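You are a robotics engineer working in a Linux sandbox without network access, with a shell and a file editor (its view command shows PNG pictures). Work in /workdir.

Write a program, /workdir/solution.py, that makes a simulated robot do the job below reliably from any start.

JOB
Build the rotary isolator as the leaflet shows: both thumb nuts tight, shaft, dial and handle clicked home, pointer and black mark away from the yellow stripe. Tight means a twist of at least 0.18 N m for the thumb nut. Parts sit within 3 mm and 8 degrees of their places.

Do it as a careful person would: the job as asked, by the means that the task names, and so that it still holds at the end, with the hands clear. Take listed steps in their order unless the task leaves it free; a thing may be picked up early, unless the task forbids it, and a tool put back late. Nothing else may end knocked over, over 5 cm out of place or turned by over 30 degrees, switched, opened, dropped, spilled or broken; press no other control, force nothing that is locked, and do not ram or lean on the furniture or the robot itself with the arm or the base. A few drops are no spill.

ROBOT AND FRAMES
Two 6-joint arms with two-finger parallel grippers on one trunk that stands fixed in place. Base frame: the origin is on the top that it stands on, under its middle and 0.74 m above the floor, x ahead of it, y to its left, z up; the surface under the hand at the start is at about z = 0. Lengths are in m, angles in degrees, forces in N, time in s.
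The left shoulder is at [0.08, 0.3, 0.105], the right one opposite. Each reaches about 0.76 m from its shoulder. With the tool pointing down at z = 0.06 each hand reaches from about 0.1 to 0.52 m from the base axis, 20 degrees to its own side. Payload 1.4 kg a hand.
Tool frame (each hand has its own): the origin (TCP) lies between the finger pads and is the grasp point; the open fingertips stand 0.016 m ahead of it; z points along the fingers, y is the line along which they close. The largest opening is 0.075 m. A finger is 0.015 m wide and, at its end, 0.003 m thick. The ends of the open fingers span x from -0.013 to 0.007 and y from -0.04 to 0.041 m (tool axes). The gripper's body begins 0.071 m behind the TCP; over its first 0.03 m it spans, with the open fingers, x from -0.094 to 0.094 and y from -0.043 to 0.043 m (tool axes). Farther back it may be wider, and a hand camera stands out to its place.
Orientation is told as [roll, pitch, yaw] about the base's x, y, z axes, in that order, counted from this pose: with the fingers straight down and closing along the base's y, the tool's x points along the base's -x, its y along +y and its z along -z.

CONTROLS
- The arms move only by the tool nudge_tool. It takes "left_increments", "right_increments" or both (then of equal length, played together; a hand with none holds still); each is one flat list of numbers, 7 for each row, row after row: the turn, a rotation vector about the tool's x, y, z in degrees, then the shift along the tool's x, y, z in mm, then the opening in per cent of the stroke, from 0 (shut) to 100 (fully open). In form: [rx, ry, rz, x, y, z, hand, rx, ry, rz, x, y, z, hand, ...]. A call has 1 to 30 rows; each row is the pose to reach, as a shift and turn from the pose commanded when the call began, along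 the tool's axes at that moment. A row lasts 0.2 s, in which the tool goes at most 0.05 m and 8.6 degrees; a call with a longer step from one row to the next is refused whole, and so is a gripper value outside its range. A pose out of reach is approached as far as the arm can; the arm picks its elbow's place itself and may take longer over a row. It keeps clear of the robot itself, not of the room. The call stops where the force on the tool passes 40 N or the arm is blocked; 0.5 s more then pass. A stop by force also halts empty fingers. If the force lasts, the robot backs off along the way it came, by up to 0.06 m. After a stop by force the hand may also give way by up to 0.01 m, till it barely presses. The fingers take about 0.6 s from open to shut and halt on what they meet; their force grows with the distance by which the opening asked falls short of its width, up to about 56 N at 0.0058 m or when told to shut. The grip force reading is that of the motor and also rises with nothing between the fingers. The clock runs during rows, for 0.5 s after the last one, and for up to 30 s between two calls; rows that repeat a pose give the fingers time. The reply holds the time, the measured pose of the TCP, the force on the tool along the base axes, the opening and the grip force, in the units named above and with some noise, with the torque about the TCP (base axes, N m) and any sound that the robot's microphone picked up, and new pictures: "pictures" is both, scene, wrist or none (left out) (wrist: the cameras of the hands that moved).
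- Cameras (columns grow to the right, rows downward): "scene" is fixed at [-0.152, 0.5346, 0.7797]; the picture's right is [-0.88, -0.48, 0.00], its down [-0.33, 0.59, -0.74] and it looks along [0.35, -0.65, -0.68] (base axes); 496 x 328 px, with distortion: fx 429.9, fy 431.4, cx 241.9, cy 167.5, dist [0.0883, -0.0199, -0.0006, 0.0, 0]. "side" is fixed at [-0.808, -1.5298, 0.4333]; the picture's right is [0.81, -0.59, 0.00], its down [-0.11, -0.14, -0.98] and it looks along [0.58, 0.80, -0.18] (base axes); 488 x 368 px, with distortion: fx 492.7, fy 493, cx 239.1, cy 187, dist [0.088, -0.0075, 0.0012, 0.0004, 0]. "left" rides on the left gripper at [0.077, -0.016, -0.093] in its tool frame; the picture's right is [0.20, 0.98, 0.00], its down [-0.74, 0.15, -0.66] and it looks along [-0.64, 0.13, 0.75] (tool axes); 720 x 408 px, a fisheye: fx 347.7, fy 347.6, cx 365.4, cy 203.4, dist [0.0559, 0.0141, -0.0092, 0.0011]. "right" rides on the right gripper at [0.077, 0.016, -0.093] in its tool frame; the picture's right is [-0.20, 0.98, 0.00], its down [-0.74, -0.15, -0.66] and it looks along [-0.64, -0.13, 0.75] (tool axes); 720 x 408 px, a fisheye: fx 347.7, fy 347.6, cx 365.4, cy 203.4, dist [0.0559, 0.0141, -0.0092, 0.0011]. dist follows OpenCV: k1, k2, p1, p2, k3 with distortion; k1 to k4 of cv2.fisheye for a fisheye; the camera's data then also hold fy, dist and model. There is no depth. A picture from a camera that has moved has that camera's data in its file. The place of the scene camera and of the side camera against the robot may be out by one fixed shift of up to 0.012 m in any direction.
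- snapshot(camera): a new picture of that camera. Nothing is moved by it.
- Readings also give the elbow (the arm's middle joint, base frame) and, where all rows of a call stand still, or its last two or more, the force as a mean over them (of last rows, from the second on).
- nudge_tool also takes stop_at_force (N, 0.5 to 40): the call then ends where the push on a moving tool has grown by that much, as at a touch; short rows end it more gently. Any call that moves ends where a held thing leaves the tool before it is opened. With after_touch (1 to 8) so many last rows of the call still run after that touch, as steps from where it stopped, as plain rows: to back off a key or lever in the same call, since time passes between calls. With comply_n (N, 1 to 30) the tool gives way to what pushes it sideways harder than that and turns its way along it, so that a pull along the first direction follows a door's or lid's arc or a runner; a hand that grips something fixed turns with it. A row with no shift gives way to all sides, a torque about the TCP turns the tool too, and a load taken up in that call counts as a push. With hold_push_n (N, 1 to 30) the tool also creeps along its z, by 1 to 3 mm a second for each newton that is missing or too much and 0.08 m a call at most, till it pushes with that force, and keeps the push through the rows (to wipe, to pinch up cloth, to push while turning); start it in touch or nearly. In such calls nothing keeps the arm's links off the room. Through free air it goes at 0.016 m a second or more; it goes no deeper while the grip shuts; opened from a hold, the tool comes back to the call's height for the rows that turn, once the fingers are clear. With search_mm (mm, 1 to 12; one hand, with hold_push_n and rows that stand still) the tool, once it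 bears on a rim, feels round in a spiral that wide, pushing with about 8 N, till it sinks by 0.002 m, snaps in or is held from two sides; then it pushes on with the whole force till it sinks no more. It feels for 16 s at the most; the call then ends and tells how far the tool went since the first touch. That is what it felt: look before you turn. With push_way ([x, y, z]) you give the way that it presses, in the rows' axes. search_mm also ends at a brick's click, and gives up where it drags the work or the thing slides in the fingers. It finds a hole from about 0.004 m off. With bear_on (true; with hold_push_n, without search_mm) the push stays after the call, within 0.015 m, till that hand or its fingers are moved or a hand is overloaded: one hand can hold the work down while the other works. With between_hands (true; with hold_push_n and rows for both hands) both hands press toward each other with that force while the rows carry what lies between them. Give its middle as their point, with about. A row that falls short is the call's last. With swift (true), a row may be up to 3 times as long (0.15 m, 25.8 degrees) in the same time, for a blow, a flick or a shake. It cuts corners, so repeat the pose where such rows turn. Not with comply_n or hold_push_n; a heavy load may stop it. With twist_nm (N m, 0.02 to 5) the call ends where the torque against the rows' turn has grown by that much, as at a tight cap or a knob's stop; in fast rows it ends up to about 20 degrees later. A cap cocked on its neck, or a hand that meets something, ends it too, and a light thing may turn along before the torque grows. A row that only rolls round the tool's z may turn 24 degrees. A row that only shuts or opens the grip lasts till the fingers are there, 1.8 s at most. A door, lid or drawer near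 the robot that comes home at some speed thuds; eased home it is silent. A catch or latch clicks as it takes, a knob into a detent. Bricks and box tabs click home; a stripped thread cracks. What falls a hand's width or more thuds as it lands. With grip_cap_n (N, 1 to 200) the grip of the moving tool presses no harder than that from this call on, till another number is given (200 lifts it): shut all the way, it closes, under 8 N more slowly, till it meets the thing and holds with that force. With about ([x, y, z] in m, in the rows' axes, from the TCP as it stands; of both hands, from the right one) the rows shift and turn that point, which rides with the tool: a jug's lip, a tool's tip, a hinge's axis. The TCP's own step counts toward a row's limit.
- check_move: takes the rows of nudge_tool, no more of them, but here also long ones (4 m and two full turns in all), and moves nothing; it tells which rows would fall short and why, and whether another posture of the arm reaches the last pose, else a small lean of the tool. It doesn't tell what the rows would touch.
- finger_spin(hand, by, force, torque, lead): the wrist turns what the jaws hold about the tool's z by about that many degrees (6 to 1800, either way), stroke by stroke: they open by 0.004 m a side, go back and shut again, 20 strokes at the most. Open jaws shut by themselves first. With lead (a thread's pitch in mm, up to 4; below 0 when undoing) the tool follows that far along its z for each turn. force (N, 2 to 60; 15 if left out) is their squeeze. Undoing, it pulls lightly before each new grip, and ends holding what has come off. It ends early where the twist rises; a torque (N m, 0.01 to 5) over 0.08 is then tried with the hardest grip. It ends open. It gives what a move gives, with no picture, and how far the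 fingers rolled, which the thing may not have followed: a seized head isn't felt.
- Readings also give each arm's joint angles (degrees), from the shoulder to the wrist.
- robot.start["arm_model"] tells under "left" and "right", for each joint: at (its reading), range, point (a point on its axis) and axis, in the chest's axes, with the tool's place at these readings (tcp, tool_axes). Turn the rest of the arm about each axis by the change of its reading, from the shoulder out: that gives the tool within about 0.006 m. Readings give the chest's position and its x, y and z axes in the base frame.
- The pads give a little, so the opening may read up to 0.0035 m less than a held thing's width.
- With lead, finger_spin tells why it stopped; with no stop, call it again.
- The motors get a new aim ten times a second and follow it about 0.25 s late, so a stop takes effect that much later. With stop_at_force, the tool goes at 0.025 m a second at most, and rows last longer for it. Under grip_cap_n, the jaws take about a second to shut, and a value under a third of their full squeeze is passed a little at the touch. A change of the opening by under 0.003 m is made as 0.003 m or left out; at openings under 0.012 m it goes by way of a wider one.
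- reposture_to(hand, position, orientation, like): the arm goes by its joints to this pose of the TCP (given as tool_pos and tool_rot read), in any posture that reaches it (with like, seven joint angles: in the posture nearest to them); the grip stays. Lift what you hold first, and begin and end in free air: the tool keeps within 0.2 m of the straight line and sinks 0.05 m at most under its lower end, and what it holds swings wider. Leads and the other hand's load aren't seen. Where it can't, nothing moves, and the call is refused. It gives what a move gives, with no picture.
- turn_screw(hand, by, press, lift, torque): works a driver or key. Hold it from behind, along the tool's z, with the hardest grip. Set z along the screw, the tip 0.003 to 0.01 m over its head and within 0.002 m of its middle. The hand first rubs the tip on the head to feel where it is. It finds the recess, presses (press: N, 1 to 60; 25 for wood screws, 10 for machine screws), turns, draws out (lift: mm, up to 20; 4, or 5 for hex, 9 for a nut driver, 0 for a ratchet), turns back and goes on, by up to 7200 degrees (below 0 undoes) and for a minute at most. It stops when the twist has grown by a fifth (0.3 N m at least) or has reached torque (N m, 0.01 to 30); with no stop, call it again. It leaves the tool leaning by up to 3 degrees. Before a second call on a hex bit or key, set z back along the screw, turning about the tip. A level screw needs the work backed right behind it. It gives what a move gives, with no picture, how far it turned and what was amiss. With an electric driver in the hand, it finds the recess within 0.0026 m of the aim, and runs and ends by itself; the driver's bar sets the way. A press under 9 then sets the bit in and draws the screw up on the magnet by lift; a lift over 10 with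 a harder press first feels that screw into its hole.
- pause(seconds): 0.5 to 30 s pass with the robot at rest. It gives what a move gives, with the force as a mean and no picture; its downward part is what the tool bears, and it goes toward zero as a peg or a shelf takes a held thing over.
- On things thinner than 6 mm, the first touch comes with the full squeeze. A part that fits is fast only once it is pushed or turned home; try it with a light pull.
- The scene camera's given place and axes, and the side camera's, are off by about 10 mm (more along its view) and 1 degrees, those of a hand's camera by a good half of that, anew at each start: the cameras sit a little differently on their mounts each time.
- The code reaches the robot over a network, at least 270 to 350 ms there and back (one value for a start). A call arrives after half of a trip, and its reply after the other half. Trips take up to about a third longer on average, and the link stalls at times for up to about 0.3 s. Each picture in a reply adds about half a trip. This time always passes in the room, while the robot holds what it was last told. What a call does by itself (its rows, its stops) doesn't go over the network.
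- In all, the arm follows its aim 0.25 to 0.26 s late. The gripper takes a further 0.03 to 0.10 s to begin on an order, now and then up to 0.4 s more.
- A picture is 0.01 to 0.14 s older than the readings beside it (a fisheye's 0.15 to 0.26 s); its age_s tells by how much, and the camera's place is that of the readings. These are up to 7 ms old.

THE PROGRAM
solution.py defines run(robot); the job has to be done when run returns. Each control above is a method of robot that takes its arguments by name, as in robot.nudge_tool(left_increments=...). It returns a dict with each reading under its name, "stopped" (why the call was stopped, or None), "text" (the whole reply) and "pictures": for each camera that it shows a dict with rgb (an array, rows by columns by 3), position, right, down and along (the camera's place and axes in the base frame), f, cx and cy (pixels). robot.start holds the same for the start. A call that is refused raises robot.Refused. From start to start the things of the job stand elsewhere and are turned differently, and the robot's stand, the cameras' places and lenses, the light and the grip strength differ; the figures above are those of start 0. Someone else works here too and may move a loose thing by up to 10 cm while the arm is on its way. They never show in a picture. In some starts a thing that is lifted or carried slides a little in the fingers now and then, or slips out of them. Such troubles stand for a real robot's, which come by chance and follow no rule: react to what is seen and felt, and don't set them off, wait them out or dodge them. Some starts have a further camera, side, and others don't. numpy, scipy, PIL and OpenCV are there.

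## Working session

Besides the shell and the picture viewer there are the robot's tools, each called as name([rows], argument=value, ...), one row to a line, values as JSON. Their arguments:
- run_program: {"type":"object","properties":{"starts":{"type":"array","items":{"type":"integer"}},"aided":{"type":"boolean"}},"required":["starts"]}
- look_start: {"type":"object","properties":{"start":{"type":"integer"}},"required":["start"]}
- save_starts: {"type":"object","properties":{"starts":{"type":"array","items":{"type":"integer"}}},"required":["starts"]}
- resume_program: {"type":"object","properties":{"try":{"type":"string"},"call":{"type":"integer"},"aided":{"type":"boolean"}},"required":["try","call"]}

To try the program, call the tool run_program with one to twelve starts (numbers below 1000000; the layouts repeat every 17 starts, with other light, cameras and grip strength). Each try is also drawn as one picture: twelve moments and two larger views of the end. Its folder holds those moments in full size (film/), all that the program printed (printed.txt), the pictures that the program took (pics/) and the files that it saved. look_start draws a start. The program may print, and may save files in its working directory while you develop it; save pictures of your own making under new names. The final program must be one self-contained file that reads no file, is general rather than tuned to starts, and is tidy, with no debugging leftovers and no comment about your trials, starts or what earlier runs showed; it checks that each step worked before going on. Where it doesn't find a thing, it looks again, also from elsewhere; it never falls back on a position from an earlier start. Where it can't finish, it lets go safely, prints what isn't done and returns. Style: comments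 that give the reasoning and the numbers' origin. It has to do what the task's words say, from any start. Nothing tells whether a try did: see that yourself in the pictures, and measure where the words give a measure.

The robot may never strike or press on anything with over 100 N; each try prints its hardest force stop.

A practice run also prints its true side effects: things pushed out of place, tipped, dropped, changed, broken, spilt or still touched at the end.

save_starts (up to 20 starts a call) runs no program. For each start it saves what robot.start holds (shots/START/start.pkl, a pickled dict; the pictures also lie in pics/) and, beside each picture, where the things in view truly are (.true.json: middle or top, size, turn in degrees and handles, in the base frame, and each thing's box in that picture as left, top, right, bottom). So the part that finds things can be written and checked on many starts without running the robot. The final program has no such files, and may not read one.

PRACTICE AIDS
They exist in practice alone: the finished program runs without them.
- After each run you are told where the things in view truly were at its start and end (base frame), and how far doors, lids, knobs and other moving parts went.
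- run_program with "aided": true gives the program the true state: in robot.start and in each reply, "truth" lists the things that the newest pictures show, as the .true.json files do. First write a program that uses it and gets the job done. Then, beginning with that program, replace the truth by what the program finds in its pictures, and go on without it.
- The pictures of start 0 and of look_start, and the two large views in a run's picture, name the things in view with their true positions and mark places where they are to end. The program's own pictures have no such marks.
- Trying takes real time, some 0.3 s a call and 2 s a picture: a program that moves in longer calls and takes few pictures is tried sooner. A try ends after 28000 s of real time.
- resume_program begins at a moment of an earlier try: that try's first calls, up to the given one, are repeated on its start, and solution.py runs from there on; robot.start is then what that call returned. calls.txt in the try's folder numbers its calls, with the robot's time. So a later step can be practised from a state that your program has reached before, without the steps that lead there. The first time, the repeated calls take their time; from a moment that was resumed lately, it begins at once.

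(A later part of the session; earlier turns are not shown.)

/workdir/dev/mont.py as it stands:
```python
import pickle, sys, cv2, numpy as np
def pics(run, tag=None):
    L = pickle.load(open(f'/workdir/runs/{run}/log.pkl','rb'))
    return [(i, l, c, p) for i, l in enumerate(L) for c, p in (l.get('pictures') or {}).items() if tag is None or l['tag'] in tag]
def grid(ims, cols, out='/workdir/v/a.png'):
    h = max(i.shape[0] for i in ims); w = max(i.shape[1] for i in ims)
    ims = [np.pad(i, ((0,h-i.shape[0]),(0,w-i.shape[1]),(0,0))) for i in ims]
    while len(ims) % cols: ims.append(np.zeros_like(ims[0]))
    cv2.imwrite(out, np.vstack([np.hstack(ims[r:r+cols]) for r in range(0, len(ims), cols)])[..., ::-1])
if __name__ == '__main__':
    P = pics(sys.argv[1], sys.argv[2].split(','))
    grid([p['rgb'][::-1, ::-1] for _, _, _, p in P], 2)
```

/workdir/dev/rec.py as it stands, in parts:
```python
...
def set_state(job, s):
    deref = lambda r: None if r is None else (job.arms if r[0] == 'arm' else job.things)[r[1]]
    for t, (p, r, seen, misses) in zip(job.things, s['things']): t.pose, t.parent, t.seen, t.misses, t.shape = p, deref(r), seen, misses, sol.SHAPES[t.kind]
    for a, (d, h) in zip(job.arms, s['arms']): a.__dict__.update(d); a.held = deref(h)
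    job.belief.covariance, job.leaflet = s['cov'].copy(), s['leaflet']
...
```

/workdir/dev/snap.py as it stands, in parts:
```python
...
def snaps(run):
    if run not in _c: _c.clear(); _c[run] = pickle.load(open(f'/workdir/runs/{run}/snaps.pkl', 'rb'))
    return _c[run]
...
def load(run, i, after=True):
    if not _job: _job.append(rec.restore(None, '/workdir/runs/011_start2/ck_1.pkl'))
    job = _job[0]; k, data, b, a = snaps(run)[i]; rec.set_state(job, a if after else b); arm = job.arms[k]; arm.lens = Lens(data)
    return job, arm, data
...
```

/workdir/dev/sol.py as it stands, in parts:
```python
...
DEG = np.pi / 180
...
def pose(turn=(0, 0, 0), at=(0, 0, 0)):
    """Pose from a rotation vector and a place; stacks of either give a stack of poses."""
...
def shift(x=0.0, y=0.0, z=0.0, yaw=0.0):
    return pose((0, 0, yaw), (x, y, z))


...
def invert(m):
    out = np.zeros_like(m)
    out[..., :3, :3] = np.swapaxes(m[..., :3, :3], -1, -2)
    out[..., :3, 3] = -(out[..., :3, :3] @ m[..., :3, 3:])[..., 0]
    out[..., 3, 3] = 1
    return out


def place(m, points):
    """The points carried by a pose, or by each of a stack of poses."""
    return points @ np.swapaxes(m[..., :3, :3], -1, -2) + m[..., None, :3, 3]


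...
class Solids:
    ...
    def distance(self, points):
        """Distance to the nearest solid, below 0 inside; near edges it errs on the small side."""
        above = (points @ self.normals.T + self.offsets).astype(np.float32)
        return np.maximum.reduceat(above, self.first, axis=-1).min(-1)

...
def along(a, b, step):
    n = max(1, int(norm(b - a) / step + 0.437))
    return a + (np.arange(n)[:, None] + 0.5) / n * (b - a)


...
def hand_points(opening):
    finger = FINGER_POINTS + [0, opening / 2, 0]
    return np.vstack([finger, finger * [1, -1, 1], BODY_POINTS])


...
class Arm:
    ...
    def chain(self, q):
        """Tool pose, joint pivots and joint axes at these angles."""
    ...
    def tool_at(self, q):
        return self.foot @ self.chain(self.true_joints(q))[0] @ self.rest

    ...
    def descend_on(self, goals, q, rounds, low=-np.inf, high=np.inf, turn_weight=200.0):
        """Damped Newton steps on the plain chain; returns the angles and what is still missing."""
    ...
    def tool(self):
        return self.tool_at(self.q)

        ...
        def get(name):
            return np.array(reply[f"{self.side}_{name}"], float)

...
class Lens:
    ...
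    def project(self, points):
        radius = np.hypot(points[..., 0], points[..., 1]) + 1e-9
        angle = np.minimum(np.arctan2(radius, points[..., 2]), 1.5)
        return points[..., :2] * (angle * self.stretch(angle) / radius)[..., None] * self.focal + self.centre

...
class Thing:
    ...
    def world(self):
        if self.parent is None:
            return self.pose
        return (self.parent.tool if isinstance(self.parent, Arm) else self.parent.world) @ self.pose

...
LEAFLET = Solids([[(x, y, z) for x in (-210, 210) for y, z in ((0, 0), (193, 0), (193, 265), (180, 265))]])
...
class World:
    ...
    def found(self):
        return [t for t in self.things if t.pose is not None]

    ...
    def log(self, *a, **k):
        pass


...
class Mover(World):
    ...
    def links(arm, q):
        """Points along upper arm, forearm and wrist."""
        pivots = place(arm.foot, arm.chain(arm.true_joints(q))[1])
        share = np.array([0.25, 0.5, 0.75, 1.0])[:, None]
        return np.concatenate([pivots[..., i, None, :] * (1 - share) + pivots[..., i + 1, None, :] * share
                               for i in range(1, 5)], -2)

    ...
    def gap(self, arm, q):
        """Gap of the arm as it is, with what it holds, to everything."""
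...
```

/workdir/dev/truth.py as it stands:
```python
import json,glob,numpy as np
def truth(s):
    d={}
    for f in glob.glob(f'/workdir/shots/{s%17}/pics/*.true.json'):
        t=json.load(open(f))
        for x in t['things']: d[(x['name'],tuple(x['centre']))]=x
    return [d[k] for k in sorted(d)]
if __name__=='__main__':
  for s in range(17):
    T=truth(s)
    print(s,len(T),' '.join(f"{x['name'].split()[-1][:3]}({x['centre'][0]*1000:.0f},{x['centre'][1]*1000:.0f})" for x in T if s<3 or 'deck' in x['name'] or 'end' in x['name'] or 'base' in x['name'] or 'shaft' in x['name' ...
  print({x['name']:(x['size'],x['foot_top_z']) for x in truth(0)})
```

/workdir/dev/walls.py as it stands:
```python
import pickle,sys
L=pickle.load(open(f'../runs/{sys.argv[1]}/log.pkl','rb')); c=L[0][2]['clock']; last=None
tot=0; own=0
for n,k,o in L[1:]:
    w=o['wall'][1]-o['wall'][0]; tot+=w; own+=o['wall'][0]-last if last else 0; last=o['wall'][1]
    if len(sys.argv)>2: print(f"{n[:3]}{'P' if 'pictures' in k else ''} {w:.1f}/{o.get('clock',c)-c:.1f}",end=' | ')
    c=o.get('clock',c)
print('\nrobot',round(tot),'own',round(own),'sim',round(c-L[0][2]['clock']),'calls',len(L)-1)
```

run_program(starts=[1,12,13,15])

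```text
start 1: the program ran to its end; ended at 142 s after 34 calls; force stops 0; side effects: none; picture: runs/025_start1/film.png
truly, at the start (base frame, m): contact deck middle [0.194, 0.112, 0.008], turned -102.0 degrees; contact bridge middle [0.158, -0.168, 0.005], turned -44.0 degrees; switch cam middle [0.169, -0.092, 0.006], turned -11.0 degrees; contact deck middle [-0.006, -0.199, 0.008], turned 61.0 degrees; contact bridge middle [0.349, -0.411, 0.005], turned -92.0 degrees; switch cam middle [0.358, -0.302, 0.006], turned -78.0 degrees; contact deck middle [0.075, 0.069, 0.008], turned -65.0 degrees; contact bridge middle [0.246, -0.303, 0.005], turned -87.0 degrees; switch cam middle [0.479, -0.467, 0.006], turned -140.0 degrees; end plate middle [0.23, -0.034, 0.007], turned -15.0 degrees; square shaft middle [0.185, -0.245, 0.047], turned -10.0 degrees; thumb nut middle [0.534, -0.313, 0.007], turned 93.0 degrees; thumb nut middle [0.584, -0.367, 0.007], turned -135.0 degrees; dial plate middle [0.439, -0.259, 0.012], turned -12.0 degrees; switch handle middle [0.445, -0.593, 0.015], turned -141.0 degrees; isolator base middle [0.315, -0.18, 0.042], turned -45.0 degrees
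truly, at the end (base frame, m): contact deck middle [0.194, 0.112, 0.008], turned -102.0 degrees; contact bridge middle [0.158, -0.168, 0.005], turned -44.0 degrees; switch cam middle [0.169, -0.092, 0.006], turned -11.0 degrees; contact deck middle [-0.006, -0.199, 0.008], turned 61.0 degrees; contact bridge middle [0.349, -0.411, 0.005], turned -92.0 degrees; switch cam middle [0.358, -0.302, 0.006], turned -78.0 degrees; contact deck middle [0.075, 0.069, 0.008], turned -65.0 degrees; contact bridge middle [0.246, -0.303, 0.005], turned -87.0 degrees; switch cam middle [0.479, -0.467, 0.006], turned -140.0 degrees; end plate middle [0.23, -0.034, 0.007], turned -15.0 degrees; square shaft middle [0.185, -0.245, 0.047], turned -10.0 degrees; thumb nut middle [0.534, -0.313, 0.007], turned 93.0 degrees; thumb nut middle [0.584, -0.367, 0.007], turned -135.0 degrees; dial plate middle [0.439, -0.259, 0.012], turned -12.0 degrees; switch handle middle [0.445, -0.593, 0.015], turned -141.0 degrees; isolator base middle [0.315, -0.18, 0.042], turned -45.0 degrees
ck e 34;

start 12: the program ran to its end; ended at 49 s after 13 calls; force stops 0; side effects: is leaflet is still touched; picture: runs/025_start12/film.png
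truly, at the start (base frame, m): contact deck middle [0.07, -0.095, 0.008], turned 14.0 degrees; contact bridge middle [0.197, -0.093, 0.005], turned -117.0 degrees; switch cam middle [0.295, -0.298, 0.006], turned 155.0 degrees; contact deck middle [0.138, 0.1, 0.008], turned -61.0 degrees; contact bridge middle [0.37, -0.497, 0.005], turned -109.0 degrees; switch cam middle [0.301, -0.059, 0.006], turned 126.0 degrees; contact deck middle [0.002, 0.137, 0.008], turned -129.0 degrees; contact bridge middle [0.225, -0.366, 0.005], turned -58.0 degrees; switch cam middle [0.181, -0.323, 0.006], turned 164.0 degrees; end plate middle [0.412, -0.103, 0.007], turned 125.0 degrees; square shaft middle [0.176, -0.184, 0.047], turned -24.0 degrees; thumb nut middle [0.603, -0.295, 0.007], turned -59.0 degrees; thumb nut middle [0.379, -0.325, 0.007], turned -25.0 degrees; dial plate middle [0.444, -0.243, 0.012], turned -31.0 degrees; switch handle middle [0.586, -0.434, 0.015], turned 13.0 degrees; isolator base middle [0.315, -0.18, 0.042], turned -45.0 degrees
truly, at the end (base frame, m): contact deck middle [0.07, -0.095, 0.008], turned 14.0 degrees; contact bridge middle [0.197, -0.093, 0.005], turned -117.0 degrees; switch cam middle [0.295, -0.298, 0.006], turned 155.0 degrees; contact deck middle [0.138, 0.1, 0.008], turned -61.0 degrees; contact bridge middle [0.37, -0.497, 0.005], turned -109.0 degrees; switch cam middle [0.301, -0.059, 0.006], turned 126.0 degrees; contact deck middle [0.002, 0.137, 0.008], turned -129.0 degrees; contact bridge middle [0.225, -0.366, 0.005], turned -58.0 degrees; switch cam middle [0.181, -0.323, 0.006], turned 164.0 degrees; end plate middle [0.405, -0.115, 0.007], turned 145.0 degrees; square shaft middle [0.176, -0.184,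 0.047], turned -24.0 degrees; thumb nut middle [0.603, -0.295, 0.007], turned -59.0 degrees; thumb nut middle [0.379, -0.325, 0.007], turned -25.0 degrees; dial plate middle [0.444, -0.243, 0.012], turned -31.0 degrees; switch handle middle [0.586, -0.434, 0.015], turned 13.0 degrees; leaflet middle [0.405, 0.011, 0.174], turned -27.0 degrees
Traceback (most recent call last):
  File "/workdir/dev/drive.py", line 13, in run
    job = TOP(R); job.explore(); job.done = 0; rec.checkpoint(job, 'e')
                  ~~~~~~~~~~~^^
  File "/workdir/dev/sol.py", line 1410, in explore
    self.survey(lambda: False, worth, self.arms[::-1], 3)
    ~~~~~~~~~~~^^^^^^^^^^^^^^^^^^^^^^^^^^^^^^^^^^^^^^^^^^
  File "/workdir/dev/sol.py", line 1386, in survey
    picture, shown = self.view(arm, SPOTS[keep], (worth * np.where(beyond, 0.3, 1))[keep])
                     ~~~~~~~~~^^^^^^^^^^^^^^^^^^^^^^^^^^^^^^^^^^^^^^^^^^^^^^^^^^^^^^^^^^^^
  File "/workdir/dev/sol.py", line 1369, in view
    return self.follow_route(arm, corners, look=True), shown[i]
           ~~~~~~~~~~~~~~~~~^^^^^^^^^^^^^^^^^^^^^^^^^
  File "/workdir/dev/sol.py", line 1324, in follow_route
    return self.step(arm, path, look=look, **options)
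           ~~~~~~~~~^^^^^^^^^^^^^^^^^^^^^^^^^^^^^^^^^
  File "/workdir/dev/sol.py", line 1329, in step
    raise Trouble(f"the {arm.side} arm was stopped: {arm.reply['stopped']}")
sol.Trouble: the left arm was stopped: stopped in row 19 (left hand): the arm was blocked (forearm on something outside); the commanded pose is now the measured one

start 13: the program ran to its end; ended at 117 s after 28 calls; force stops 0; side effects: none; picture: runs/025_start13/film.png
truly, at the start (base frame, m): contact deck middle [0.344, -0.036, 0.008], turned 107.0 degrees; contact bridge middle [0.258, -0.41, 0.005], turned -18.0 degrees; switch cam middle [0.27, -0.486, 0.006], turned 150.0 degrees; contact deck middle [0.422, 0.131, 0.008], turned 97.0 degrees; contact bridge middle [0.134, -0.344, 0.005], turned -58.0 degrees; switch cam middle [0.181, -0.273, 0.006], turned -82.0 degrees; contact deck middle [0.258, 0.111, 0.008], turned -34.0 degrees; contact bridge middle [0.264, -0.311, 0.005], turned -115.0 degrees; switch cam middle [0.249, -0.363, 0.006], turned -82.0 degrees; end plate middle [0.135, -0.179, 0.007], turned -75.0 degrees; square shaft middle [0.276, -0.088, 0.047], turned -83.0 degrees; thumb nut middle [0.319, -0.604, 0.007], turned 18.0 degrees; thumb nut middle [0.306, -0.34, 0.007], turned -89.0 degrees; dial plate middle [0.412, -0.147, 0.012], turned -94.0 degrees; switch handle middle [0.157, -0.538, 0.015], turned 40.0 degrees; isolator base middle [0.295, -0.2, 0.042], turned -90.0 degrees
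truly, at the end (base frame, m): contact deck middle [0.344, -0.036, 0.008], turned 107.0 degrees; contact bridge middle [0.258, -0.41, 0.005], turned -18.0 degrees; switch cam middle [0.27, -0.486, 0.006], turned 150.0 degrees; contact deck middle [0.422, 0.131, 0.008], turned 97.0 degrees; contact bridge middle [0.134, -0.344, 0.005], turned -58.0 degrees; switch cam middle [0.181, -0.273, 0.006], turned -82.0 degrees; contact deck middle [0.258, 0.111, 0.008], turned -34.0 degrees; contact bridge middle [0.264, -0.311, 0.005], turned -115.0 degrees; switch cam middle [0.249, -0.363, 0.006], turned -82.0 degrees; end plate middle [0.135, -0.179, 0.007], turned -75.0 degrees; square shaft middle [0.276, -0.088, 0.047], turned -83.0 degrees; thumb nut middle [0.319, -0.604, 0.007], turned 18.0 degrees; thumb nut middle [0.306, -0.34, 0.007], turned -89.0 degrees; dial plate middle [0.412, -0.147, 0.012], turned -94.0 degrees; switch handle middle [0.157, -0.538, 0.015], turned 40.0 degrees; isolator base middle [0.295, -0.2, 0.042], turned -90.0 degrees
ck e 28;

start 15: the program ran to its end; ended at 132 s after 38 calls; force stops 0; side effects: none; picture: runs/025_start15/film.png
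truly, at the start (base frame, m): contact deck middle [0.46, 0.237, 0.008], turned -14.0 degrees; contact bridge middle [0.199, -0.142, 0.005], turned 37.0 degrees; switch cam middle [0.421, -0.126, 0.006], turned 31.0 degrees; contact deck middle [0.377, 0.386, 0.008], turned 159.0 degrees; contact bridge middle [0.301, -0.388, 0.005], turned 131.0 degrees; switch cam middle [0.251, 0.085, 0.006], turned 123.0 degrees; contact deck middle [0.152, -0.056, 0.008], turned -85.0 degrees; contact bridge middle [0.127, -0.358, 0.005], turned 66.0 degrees; switch cam middle [0.111, -0.175, 0.006], turned -113.0 degrees; end plate middle [0.145, 0.161, 0.007], turned 90.0 degrees; square shaft middle [0.374, -0.016, 0.047], turned -86.0 degrees; thumb nut middle [0.246, -0.228, 0.007], turned 165.0 degrees; thumb nut middle [0.265, -0.171, 0.007], turned -143.0 degrees; dial plate middle [0.358, -0.255, 0.012], turned 10.0 degrees; switch handle middle [0.211, -0.379, 0.015], turned 40.0 degrees; leaflet middle [0.562, -0.101, 0.133], turned -91.0 degrees
truly, at the end (base frame, m): contact deck middle [0.46, 0.237, 0.008], turned -14.0 degrees; contact bridge middle [0.199, -0.142, 0.005], turned 37.0 degrees; switch cam middle [0.421, -0.126, 0.006], turned 31.0 degrees; contact deck middle [0.377, 0.386, 0.008], turned 159.0 degrees; contact bridge middle [0.301, -0.388, 0.005], turned 131.0 degrees; switch cam middle [0.251, 0.085, 0.006], turned 123.0 degrees; contact deck middle [0.152, -0.056, 0.008], turned -85.0 degrees; contact bridge middle [0.127, -0.358, 0.005], turned 66.0 degrees; switch cam middle [0.111, -0.175, 0.006], turned -113.0 degrees; end plate middle [0.145, 0.161, 0.007], turned 90.0 degrees; square shaft middle [0.374, -0.016, 0.047], turned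 -86.0 degrees; thumb nut middle [0.246, -0.228, 0.007], turned 165.0 degrees; thumb nut middle [0.265, -0.171, 0.007], turned -143.0 degrees; dial plate middle [0.358, -0.255, 0.012], turned 10.0 degrees; switch handle middle [0.211, -0.379, 0.015], turned 40.0 degrees; isolator base middle [0.295, -0.05, 0.042], turned -90.0 degrees
ck e 38;
```

```bash
cd /workdir; head -24 /tmp/mon.txt; ls runs | tail -4; cd dev; for r in ../runs/025*; do python3 walls.py $(basename $r); python3 -c "
import pickle,time;L=pickle.load(open('$r/log.pkl','rb'));print(time.ctime(L[1][2]['wall'][0]),time.ctime(L[-1][2]['wall'][1]))"; done
```

```text
08:08:42
  PID %CPU   RSS COMMAND
    1  0.2 13384 /process_api --firecracker-init --addr 0.0.0.0:2024 --max-ws-buffer-size 32768 --block-local-
 2159  0.2     0 [kdamond.0]
08:09:02
  PID %CPU   RSS COMMAND
    1  0.2 13384 /process_api --firecracker-init --addr 0.0.0.0:2024 --max-ws-buffer-size 32768 --block-local-
 2159  0.2     0 [kdamond.0]
08:09:22
  PID %CPU   RSS COMMAND
08:09:42
  PID %CPU   RSS COMMAND
08:10:03
  PID %CPU   RSS COMMAND
025_start12
025_start13
025_start15
fake2

robot 171 own 31 sim 141 calls 34
Sat Dec 26 08:09:09 2026 Sat Dec 26 08:12:31 2026

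robot 46 own 18 sim 48 calls 13
Sat Dec 26 08:09:10 2026 Sat Dec 26 08:10:14 2026

robot 128 own 44 sim 117 calls 28
Sat Dec 26 08:09:10 2026 Sat Dec 26 08:12:02 2026

robot 155 own 33 sim 131 calls 38
Sat Dec 26 08:09:10 2026 Sat Dec 26 08:12:19 2026
```

View /workdir/runs/025_start12/film.png

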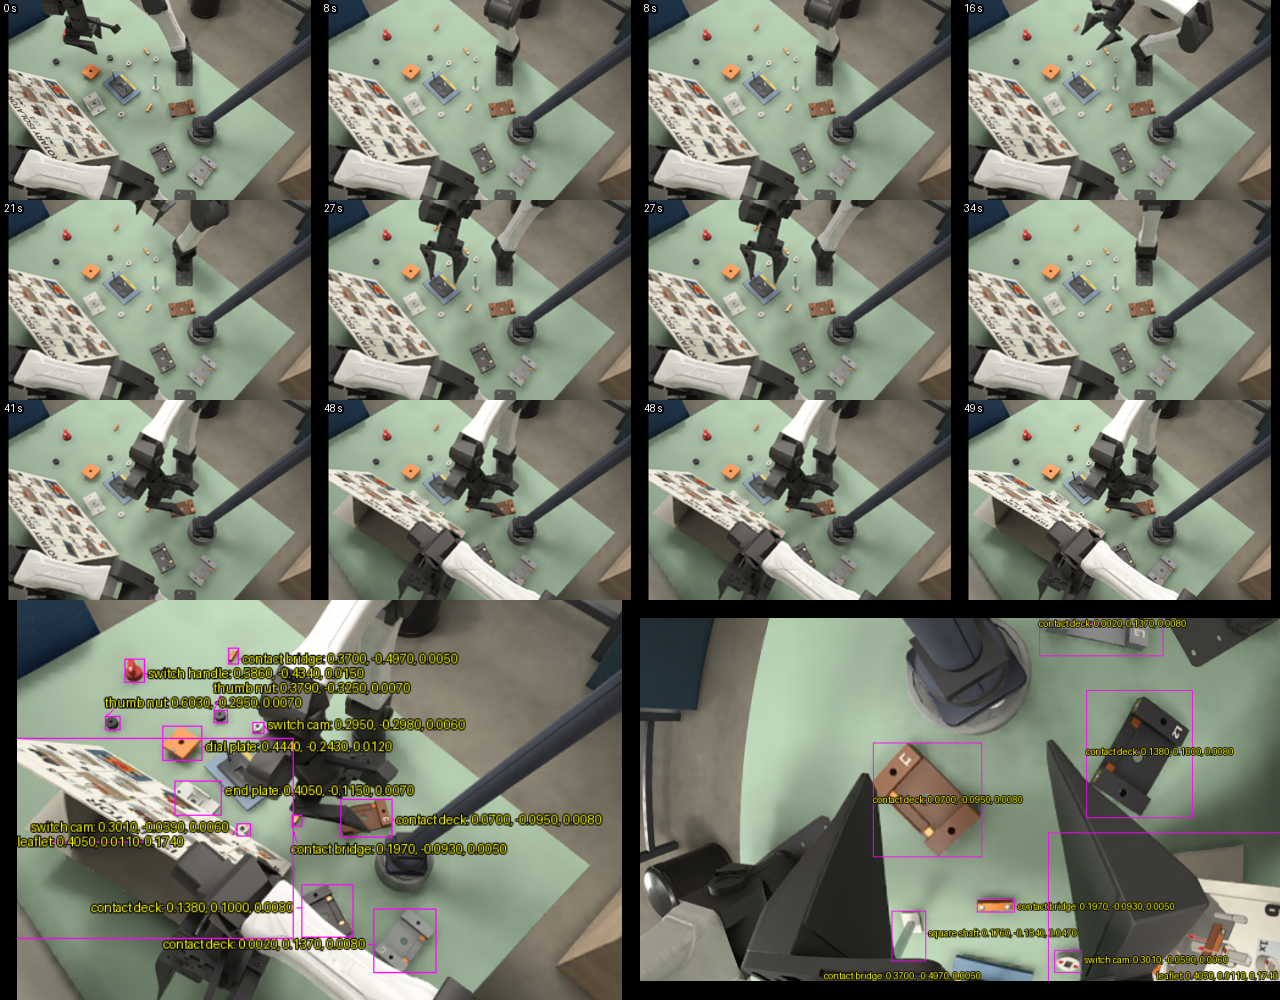

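```bash
cd /workdir; grep -E "^leaflet|^PIC|^check" runs/025_start12/dev.txt | cut -c1-150; grep -E "^leaflet" runs/025_start1*/dev.txt; cd dev; python3 -c "
from truth import *
for s in range(17): print(s,[(x['centre'],x['yaw'],x['size']) for x in truth(s) if 'leaf' in x['name']])"; cat t6.py | head -60
```

```text
PIC 0
PIC 1
check  every row is in reach
PIC 2
check  every row is in reach
PIC 3
check  every row is in reach
PIC 4
check  every row is in reach
PIC 5
PIC 6
check  every row is in reach
PIC 7
leaflet  (np.float32(1.5495982), np.float64(436.0), np.float64(-28.0), np.float64(-0.7330382858376184))
check  every row is in reach
runs/025_start1/dev.txt:leaflet  (np.float32(1.8894048), np.float64(514.0), np.float64(-106.0), np.float64(-0.6283185307179586))
runs/025_start1/dev.txt:leaflet  (np.float32(1.9319669), np.float64(532.0), np.float64(-118.0), np.float64(-0.6283185307179586))
runs/025_start12/dev.txt:leaflet  (np.float32(1.5495982), np.float64(436.0), np.float64(-28.0), np.float64(-0.7330382858376184))
runs/025_start13/dev.txt:leaflet  (np.float32(1.8918438), np.float64(502.0), np.float64(-232.0), np.float64(-1.3962634015954636))
runs/025_start13/dev.txt:leaflet  (np.float32(1.9198843), np.float64(496.0), np.float64(-220.0), np.float64(-1.3962634015954636))
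runs/025_start15/dev.txt:leaflet  (np.float32(1.897883), np.float64(472.0), np.float64(-94.0), np.float64(-1.5707963267948966))
runs/025_start15/dev.txt:leaflet  (np.float32(1.897883), np.float64(472.0), np.float64(-94.0), np.float64(-1.5707963267948966))
0 []
1 []
2 []
3 []
4 [([0.578, -0.18, 0.133], -90.0, [0.42, 0.193, 0.265])]
5 []
6 [([0.567, -0.254, 0.133], -86.0, [0.42, 0.193, 0.265])]
7 [([0.585, -0.227, 0.133], -99.0, [0.42, 0.193, 0.265])]
8 []
9 []
10 [([0.532, -0.154, 0.133], -93.0, [0.42, 0.193, 0.265])]
11 [([0.561, -0.16, 0.133], -90.0, [0.42, 0.193, 0.265])]
12 []
13 []
14 []
15 [([0.562, -0.101, 0.133], -91.0, [0.42, 0.193, 0.265])]
16 [([0.58, -0.213, 0.133], -89.0, [0.42, 0.193, 0.265])]
# offline replay of a survey log against the truth
import rec,sys,pickle,time,io
from sol import *
from truth import truth
np.set_printoptions(linewidth=200,suppress=True,precision=1)
NAME={'isolator base':'base','square shaft':'shaft','contact deck':'deck','end plate':'end plate','dial plate':'dial','switch handle':'handle','switch cam':'cam','contact bridge':'bridge','thumb nut':'nut'}
def compare(w,start):
    T=[t for t in truth(start) if t['name'] in NAME]; rows=[]
    for t in w.found():
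        c=[x for x in T if t.kind.endswith(NAME[x['name']])]
        if not c: continue
        x=min(c,key=lambda x:norm(np.array(x['centre'][:2])*1000-t.world[:2,3]))
        rows.append((t,np.array(x['centre'][:2])*1000,x['yaw']*DEG))
    good=[r for r in rows if norm(r[0].world[:2,3]-r[1])<30]
    a=np.array([r[0].world[:2,3] for r in good]); b=np.array([r[1] for r in good])
    za,zb=(a-a.mean(0))@[1,1j],(b-b.mean(0))@[1,1j]; k=(za.conj()*zb).sum()/(abs(za)**2).sum()
    f=lambda p:((p-a.mean(0))@[1,1j])*k+b.mean(0)@[1,1j]
    print(' shift',b.mean(0)-a.mean(0),'turn %.1f scale %.3f'%(np.angle(k)/DEG,abs(k)),'missing',[t.kind for t in w.missing()])
    print('  ',' '.join('%s:%.0f/%.0f(%d)'%(t.kind[:5],abs(f(t.world[:2,3])-p@[1,1j]),wrap(yaw_of(t.world)+np.angle(k)-y,PERIOD.get(t.kind,2*np.pi))/DEG,t.seen) for t,p,y in rows))
    if w.leaflet is not None:
        m=f((w.leaflet@shift(0,96.5))[:2,3]); print('   leaflet middle %.0f %.0f yaw %.0f'%(m.real,m.imag,(yaw_of(w.leaflet)+np.angle(k))/DEG))
def replay(run,n=99):
  L=pickle.load(open(f'../runs/{run}/log.pkl','rb'))
  class R: start=L[0][2]
  rec.OUT[0]=open(f'/tmp/{run}.txt','w')
  w=Mover(R); t0=time.time(); k=0
  for name,kw,o in L[1:]:
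    if name!='nudge_tool': continue
    for a in w.arms: a.note(o)
    for c,p in (o.get('pictures') or {}).items():
        if k<n: a=w.arms[c=='left']; pic=w.take_in(a,p); w.drop_doubtful(); w.search(a,pic); w.glimpse(a,pic); k+=1; rec.say('pic',k,c)
  w.find_leaflet(); print(run,k,'pics %.0f s'%(time.time()-t0))
  compare(w,int(run.split('start')[1])); return w
if __name__=='__main__':
  for r in sys.argv[1:]: replay(r)
```

```bash
cd /workdir/dev; cat > t22.py <<'E'
import snap,rec,pickle
from sol import *
job,arm,data=snap.load('025_start12',7); job.leaflet=shift(436,-28,yaw=-0.733); job.surveyed=True; job.fences=np.array([[1,0,-2000.]])
a=job.arms[1]; print(a.q/DEG, job.gap(a,a.q[None]), a.errors[:6]/DEG, job.arms[0].errors[:6]/DEG, job.arms[0].errors[10:13])
L=pickle.load(open('../runs/025_start12/log.pkl','rb')); k=L[-1][1]; rows=np.array(k['left_increments']).reshape(-1,7); T0=a.chain(a.q)[0]; q=a.q
for r in rows:
    q=a.descend_on(T0@pose(r[:3]*DEG,r[3:6]),q,8)[0]; hand=place(a.tool_at(q),hand_points(75))
    print((q/DEG).round(),a.tool_at(q)[:3,3].round(),job.gap(a,q[None]).round(),LEAFLET.distance(place(invert(job.leaflet),hand)).min().round(),LEAFLET.distance(place(invert(job.leaflet),job.links(a,q))).min().round()-48)
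print([(t.kind,t.world[:2,3].round()) for t in job.found()])
import mont
mont.grid([snap.snaps('025_start12')[i][1]['rgb'][::-1,::-1] for i in range(8)],2)
E
python3 t22.py
```

```text
[12.16 24.19 75.84 79.45 89.49 11.65] [-65.73] [0. 0. 0. 0. 0. 0.] [ 1.83  0.45 -1.36 -0.97  0.62  4.67] [ 1.3   5.76 -4.66]
[14. 22. 78. 79. 91.  6.] [380. 221. 124.] [-54.] -37.0 -44.0
[15. 20. 81. 79. 93.  1.] [371. 225. 127.] [-43.] -28.0 -33.0
[17. 17. 84. 78. 95. -5.] [362. 229. 129.] [-32.] -25.0 -22.0
[ 18.  15.  86.  78.  97. -10.] [354. 233. 132.] [-24.] -14.0 -11.0
[ 20.  13.  89.  78.  99. -15.] [347. 237. 135.] [-31.] -21.0 -2.0
[ 21.  11.  91.  77. 101. -21.] [341. 241. 138.] [-30.] -28.0 8.0
[ 23.   8.  94.  77. 103. -26.] [335. 245. 141.] [-35.] -25.0 17.0
[ 25.   6.  96.  77. 105. -31.] [330. 249. 144.] [-37.] -27.0 25.0
[ 26.   4.  99.  76. 107. -37.] [325. 253. 146.] [-27.] -17.0 33.0
[ 28.   2. 102.  76. 109. -42.] [321. 257. 149.] [-17.] -14.0 40.0
[ 29.  -1. 104.  75. 111. -48.] [317. 260. 152.] [-11.] -6.0 46.0
[ 31.  -3. 107.  75. 113. -53.] [313. 263. 154.] [-8.] -2.0 52.0
[ 32.  -5. 109.  75. 115. -58.] [310. 265. 157.] [-5.] 5.0 57.0
[ 34.  -7. 112.  74. 117. -64.] [307. 268. 159.] [0.] 10.0 62.0
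[ 35.  -9. 114.  74. 119. -69.] [304. 269. 161.] [7.] 15.0 66.0
[ 37. -12. 117.  74. 121. -75.] [301. 271. 162.] [12.] 22.0 70.0
[ 39. -14. 120.  73. 123. -80.] [299. 272. 163.] [17.] 27.0 72.0
[ 40. -16. 122.  73. 125. -85.] [296. 273. 164.] [23.] 33.0 75.0
[ 42. -18. 125.  72. 127. -91.] [294. 273. 164.] [27.] 36.0 76.0
[ 43. -21. 127.  72. 129. -96.] [291. 273. 164.] [30.] 39.0 77.0
[  45.  -23.  130.   72.  131. -101.] [288. 273. 163.] [30.] 42.0 77.0
[  45.  -23.  130.   72.  131. -101.] [288. 273. 163.] [30.] 42.0 77.0
[  45.  -23.  130.   72.  131. -101.] [288. 273. 163.] [30.] 42.0 77.0
[  45.  -23.  130.   72.  131. -101.] [288. 273. 163.] [30.] 42.0 77.0
[('base', array([ 318., -162.])), ('shaft', array([ 178., -171.])), ('brown deck', array([ 69., -86.])), ('black deck', array([129., 111.])), ('end plate', array([412., -81.])), ('dial', array([ 450., -219.])), ('handle', array([ 597., -406.])), ('cam', array([ 303., -281.])), ('cam', array([ 189., -310.])), ('cam', array([299., -42.])), ('bridge', array([ 386., -477.])), ('bridge', array([ 235., -351.])), ('bridge', array([196., -79.])), ('nut', array([ 388., -304.])), ('nut', array([ 611., -266.]))]
```

View /workdir/v/a.png

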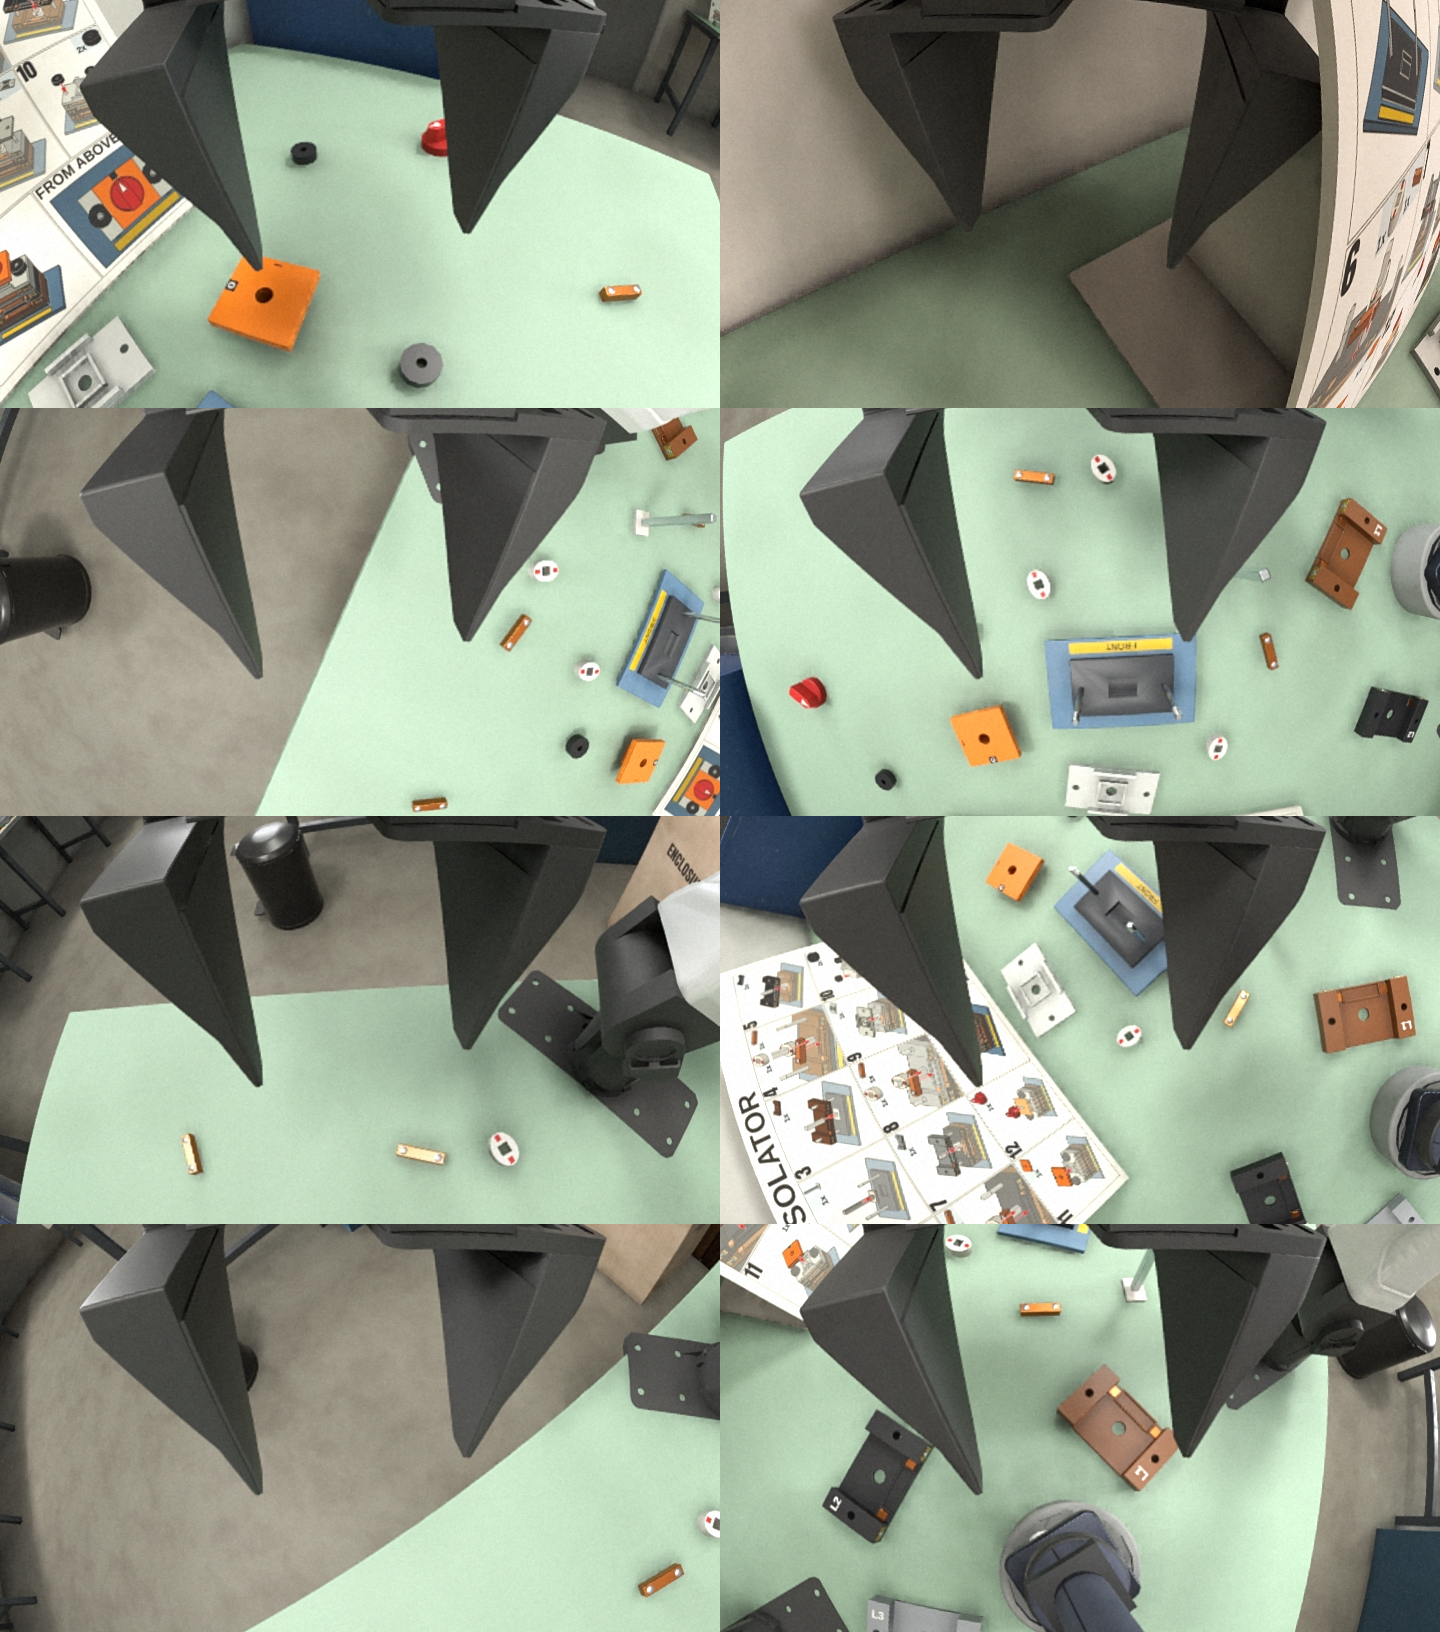

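```bash
cd /workdir/dev; python3 - <<'E'
import pickle,numpy as np
for s in range(17):
    d=pickle.load(open(f'../shots/{s}/start.pkl','rb')); print(s,d['left_tool_pos'],d['left_tool_rot'],d['right_tool_pos'])
L=pickle.load(open('../runs/025_start12/log.pkl','rb'))
for n,k,o in L[:14:3]: print(n,list(k),o.get('left_tool_pos'))
E
cat > t22.py <<'E'
import snap,rec,pickle,mont
from sol import *
ims=[]
for run,lf,pics in (('025_start12',shift(436,-28,yaw=-0.733),(0,1,5,7)),):
  for i in pics:
    last=snap.snaps(run)[-1][3]; job,arm,data=snap.load(run,i); q=arm.q; rec.set_state(job,last); arm.q=q; arm.rest=pose()
    c=np.array([(x, y, z) for x in (-210, 210) for y, z in ((0, 0), (193, 0), (193, 265), (180, 265))],float)
    P=np.vstack([along(c[a],c[b],3) for a,b in ((0,4),(0,3),(4,7),(3,7),(0,1),(4,5))])
    p=place(invert(arm.tool@arm.mount)@lf,P); px=arm.lens.project(p[p[:,2]>0]); im=data['rgb'].copy()
    for u,v in px: cv2.circle(im,(int(u),int(v)),1,(255,0,255),-1)
    ims.append(im[::-1,::-1])
mont.grid(ims,2)
E
python3 t22.py
```

```text
0 [0.3994, 0.2968, 0.1322] [-0.5, -0.4, 0.5] [0.3997, -0.2969, 0.1309]
1 [0.3891, 0.2183, 0.1303] [-0.7, -0.4, -0.6] [0.3991, -0.2972, 0.1306]
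2 [0.3998, 0.2964, 0.1307] [-0.5, -0.5, 0.4] [0.3996, -0.2976, 0.1305]
3 [0.3969, 0.2972, 0.1311] [-0.3, 0.2, 0.5] [0.1766, -0.5295, 0.1308]
4 [0.3992, 0.2964, 0.1307] [-0.6, -0.4, 0.4] [0.3997, -0.2966, 0.1309]
5 [0.3997, 0.2968, 0.1313] [-0.5, -0.6, 0.6] [0.4, -0.2973, 0.131]
6 [0.3999, 0.2963, 0.1189] [-0.5, -0.5, 0.4] [0.3997, -0.2967, 0.131]
7 [0.4, 0.2965, 0.1293] [-0.5, -0.6, 0.4] [0.3998, -0.2966, 0.131]
8 [0.3993, 0.2966, 0.1301] [-0.5, -0.4, 0.5] [0.3995, -0.2972, 0.1306]
9 [0.397, 0.2967, 0.1317] [-0.5, 0.1, 0.4] [0.3999, -0.2969, 0.1306]
10 [0.3996, 0.2963, 0.1305] [-0.5, -0.5, 0.5] [0.3994, -0.2969, 0.1306]
11 [0.3998, 0.2964, 0.1304] [-0.6, -0.4, 0.4] [0.3995, -0.2967, 0.1305]
12 [0.3891, 0.2185, 0.1216] [-0.6, -0.4, -0.5] [0.3994, -0.2969, 0.1307]
13 [0.3995, 0.2966, 0.1239] [-0.5, -0.4, 0.6] [0.3992, -0.2968, 0.1308]
14 [0.3996, 0.2961, 0.1144] [-0.6, -0.5, 0.4] [0.3997, -0.2966, 0.1308]
15 [0.3993, 0.2968, 0.1303] [-0.5, -0.4, 0.4] [0.3996, -0.2965, 0.1304]
16 [0.3998, 0.2964, 0.1122] [-0.5, -0.5, 0.5] [0.3991, -0.2966, 0.1311]
start [] [0.3891, 0.2185, 0.1216]
check_move ['right_increments'] None
nudge_tool ['right_increments', 'pictures'] [0.3892, 0.2184, 0.1217]
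nudge_tool ['right_increments', 'pictures'] [0.3892, 0.2184, 0.1216]
check_move ['left_increments'] None
```

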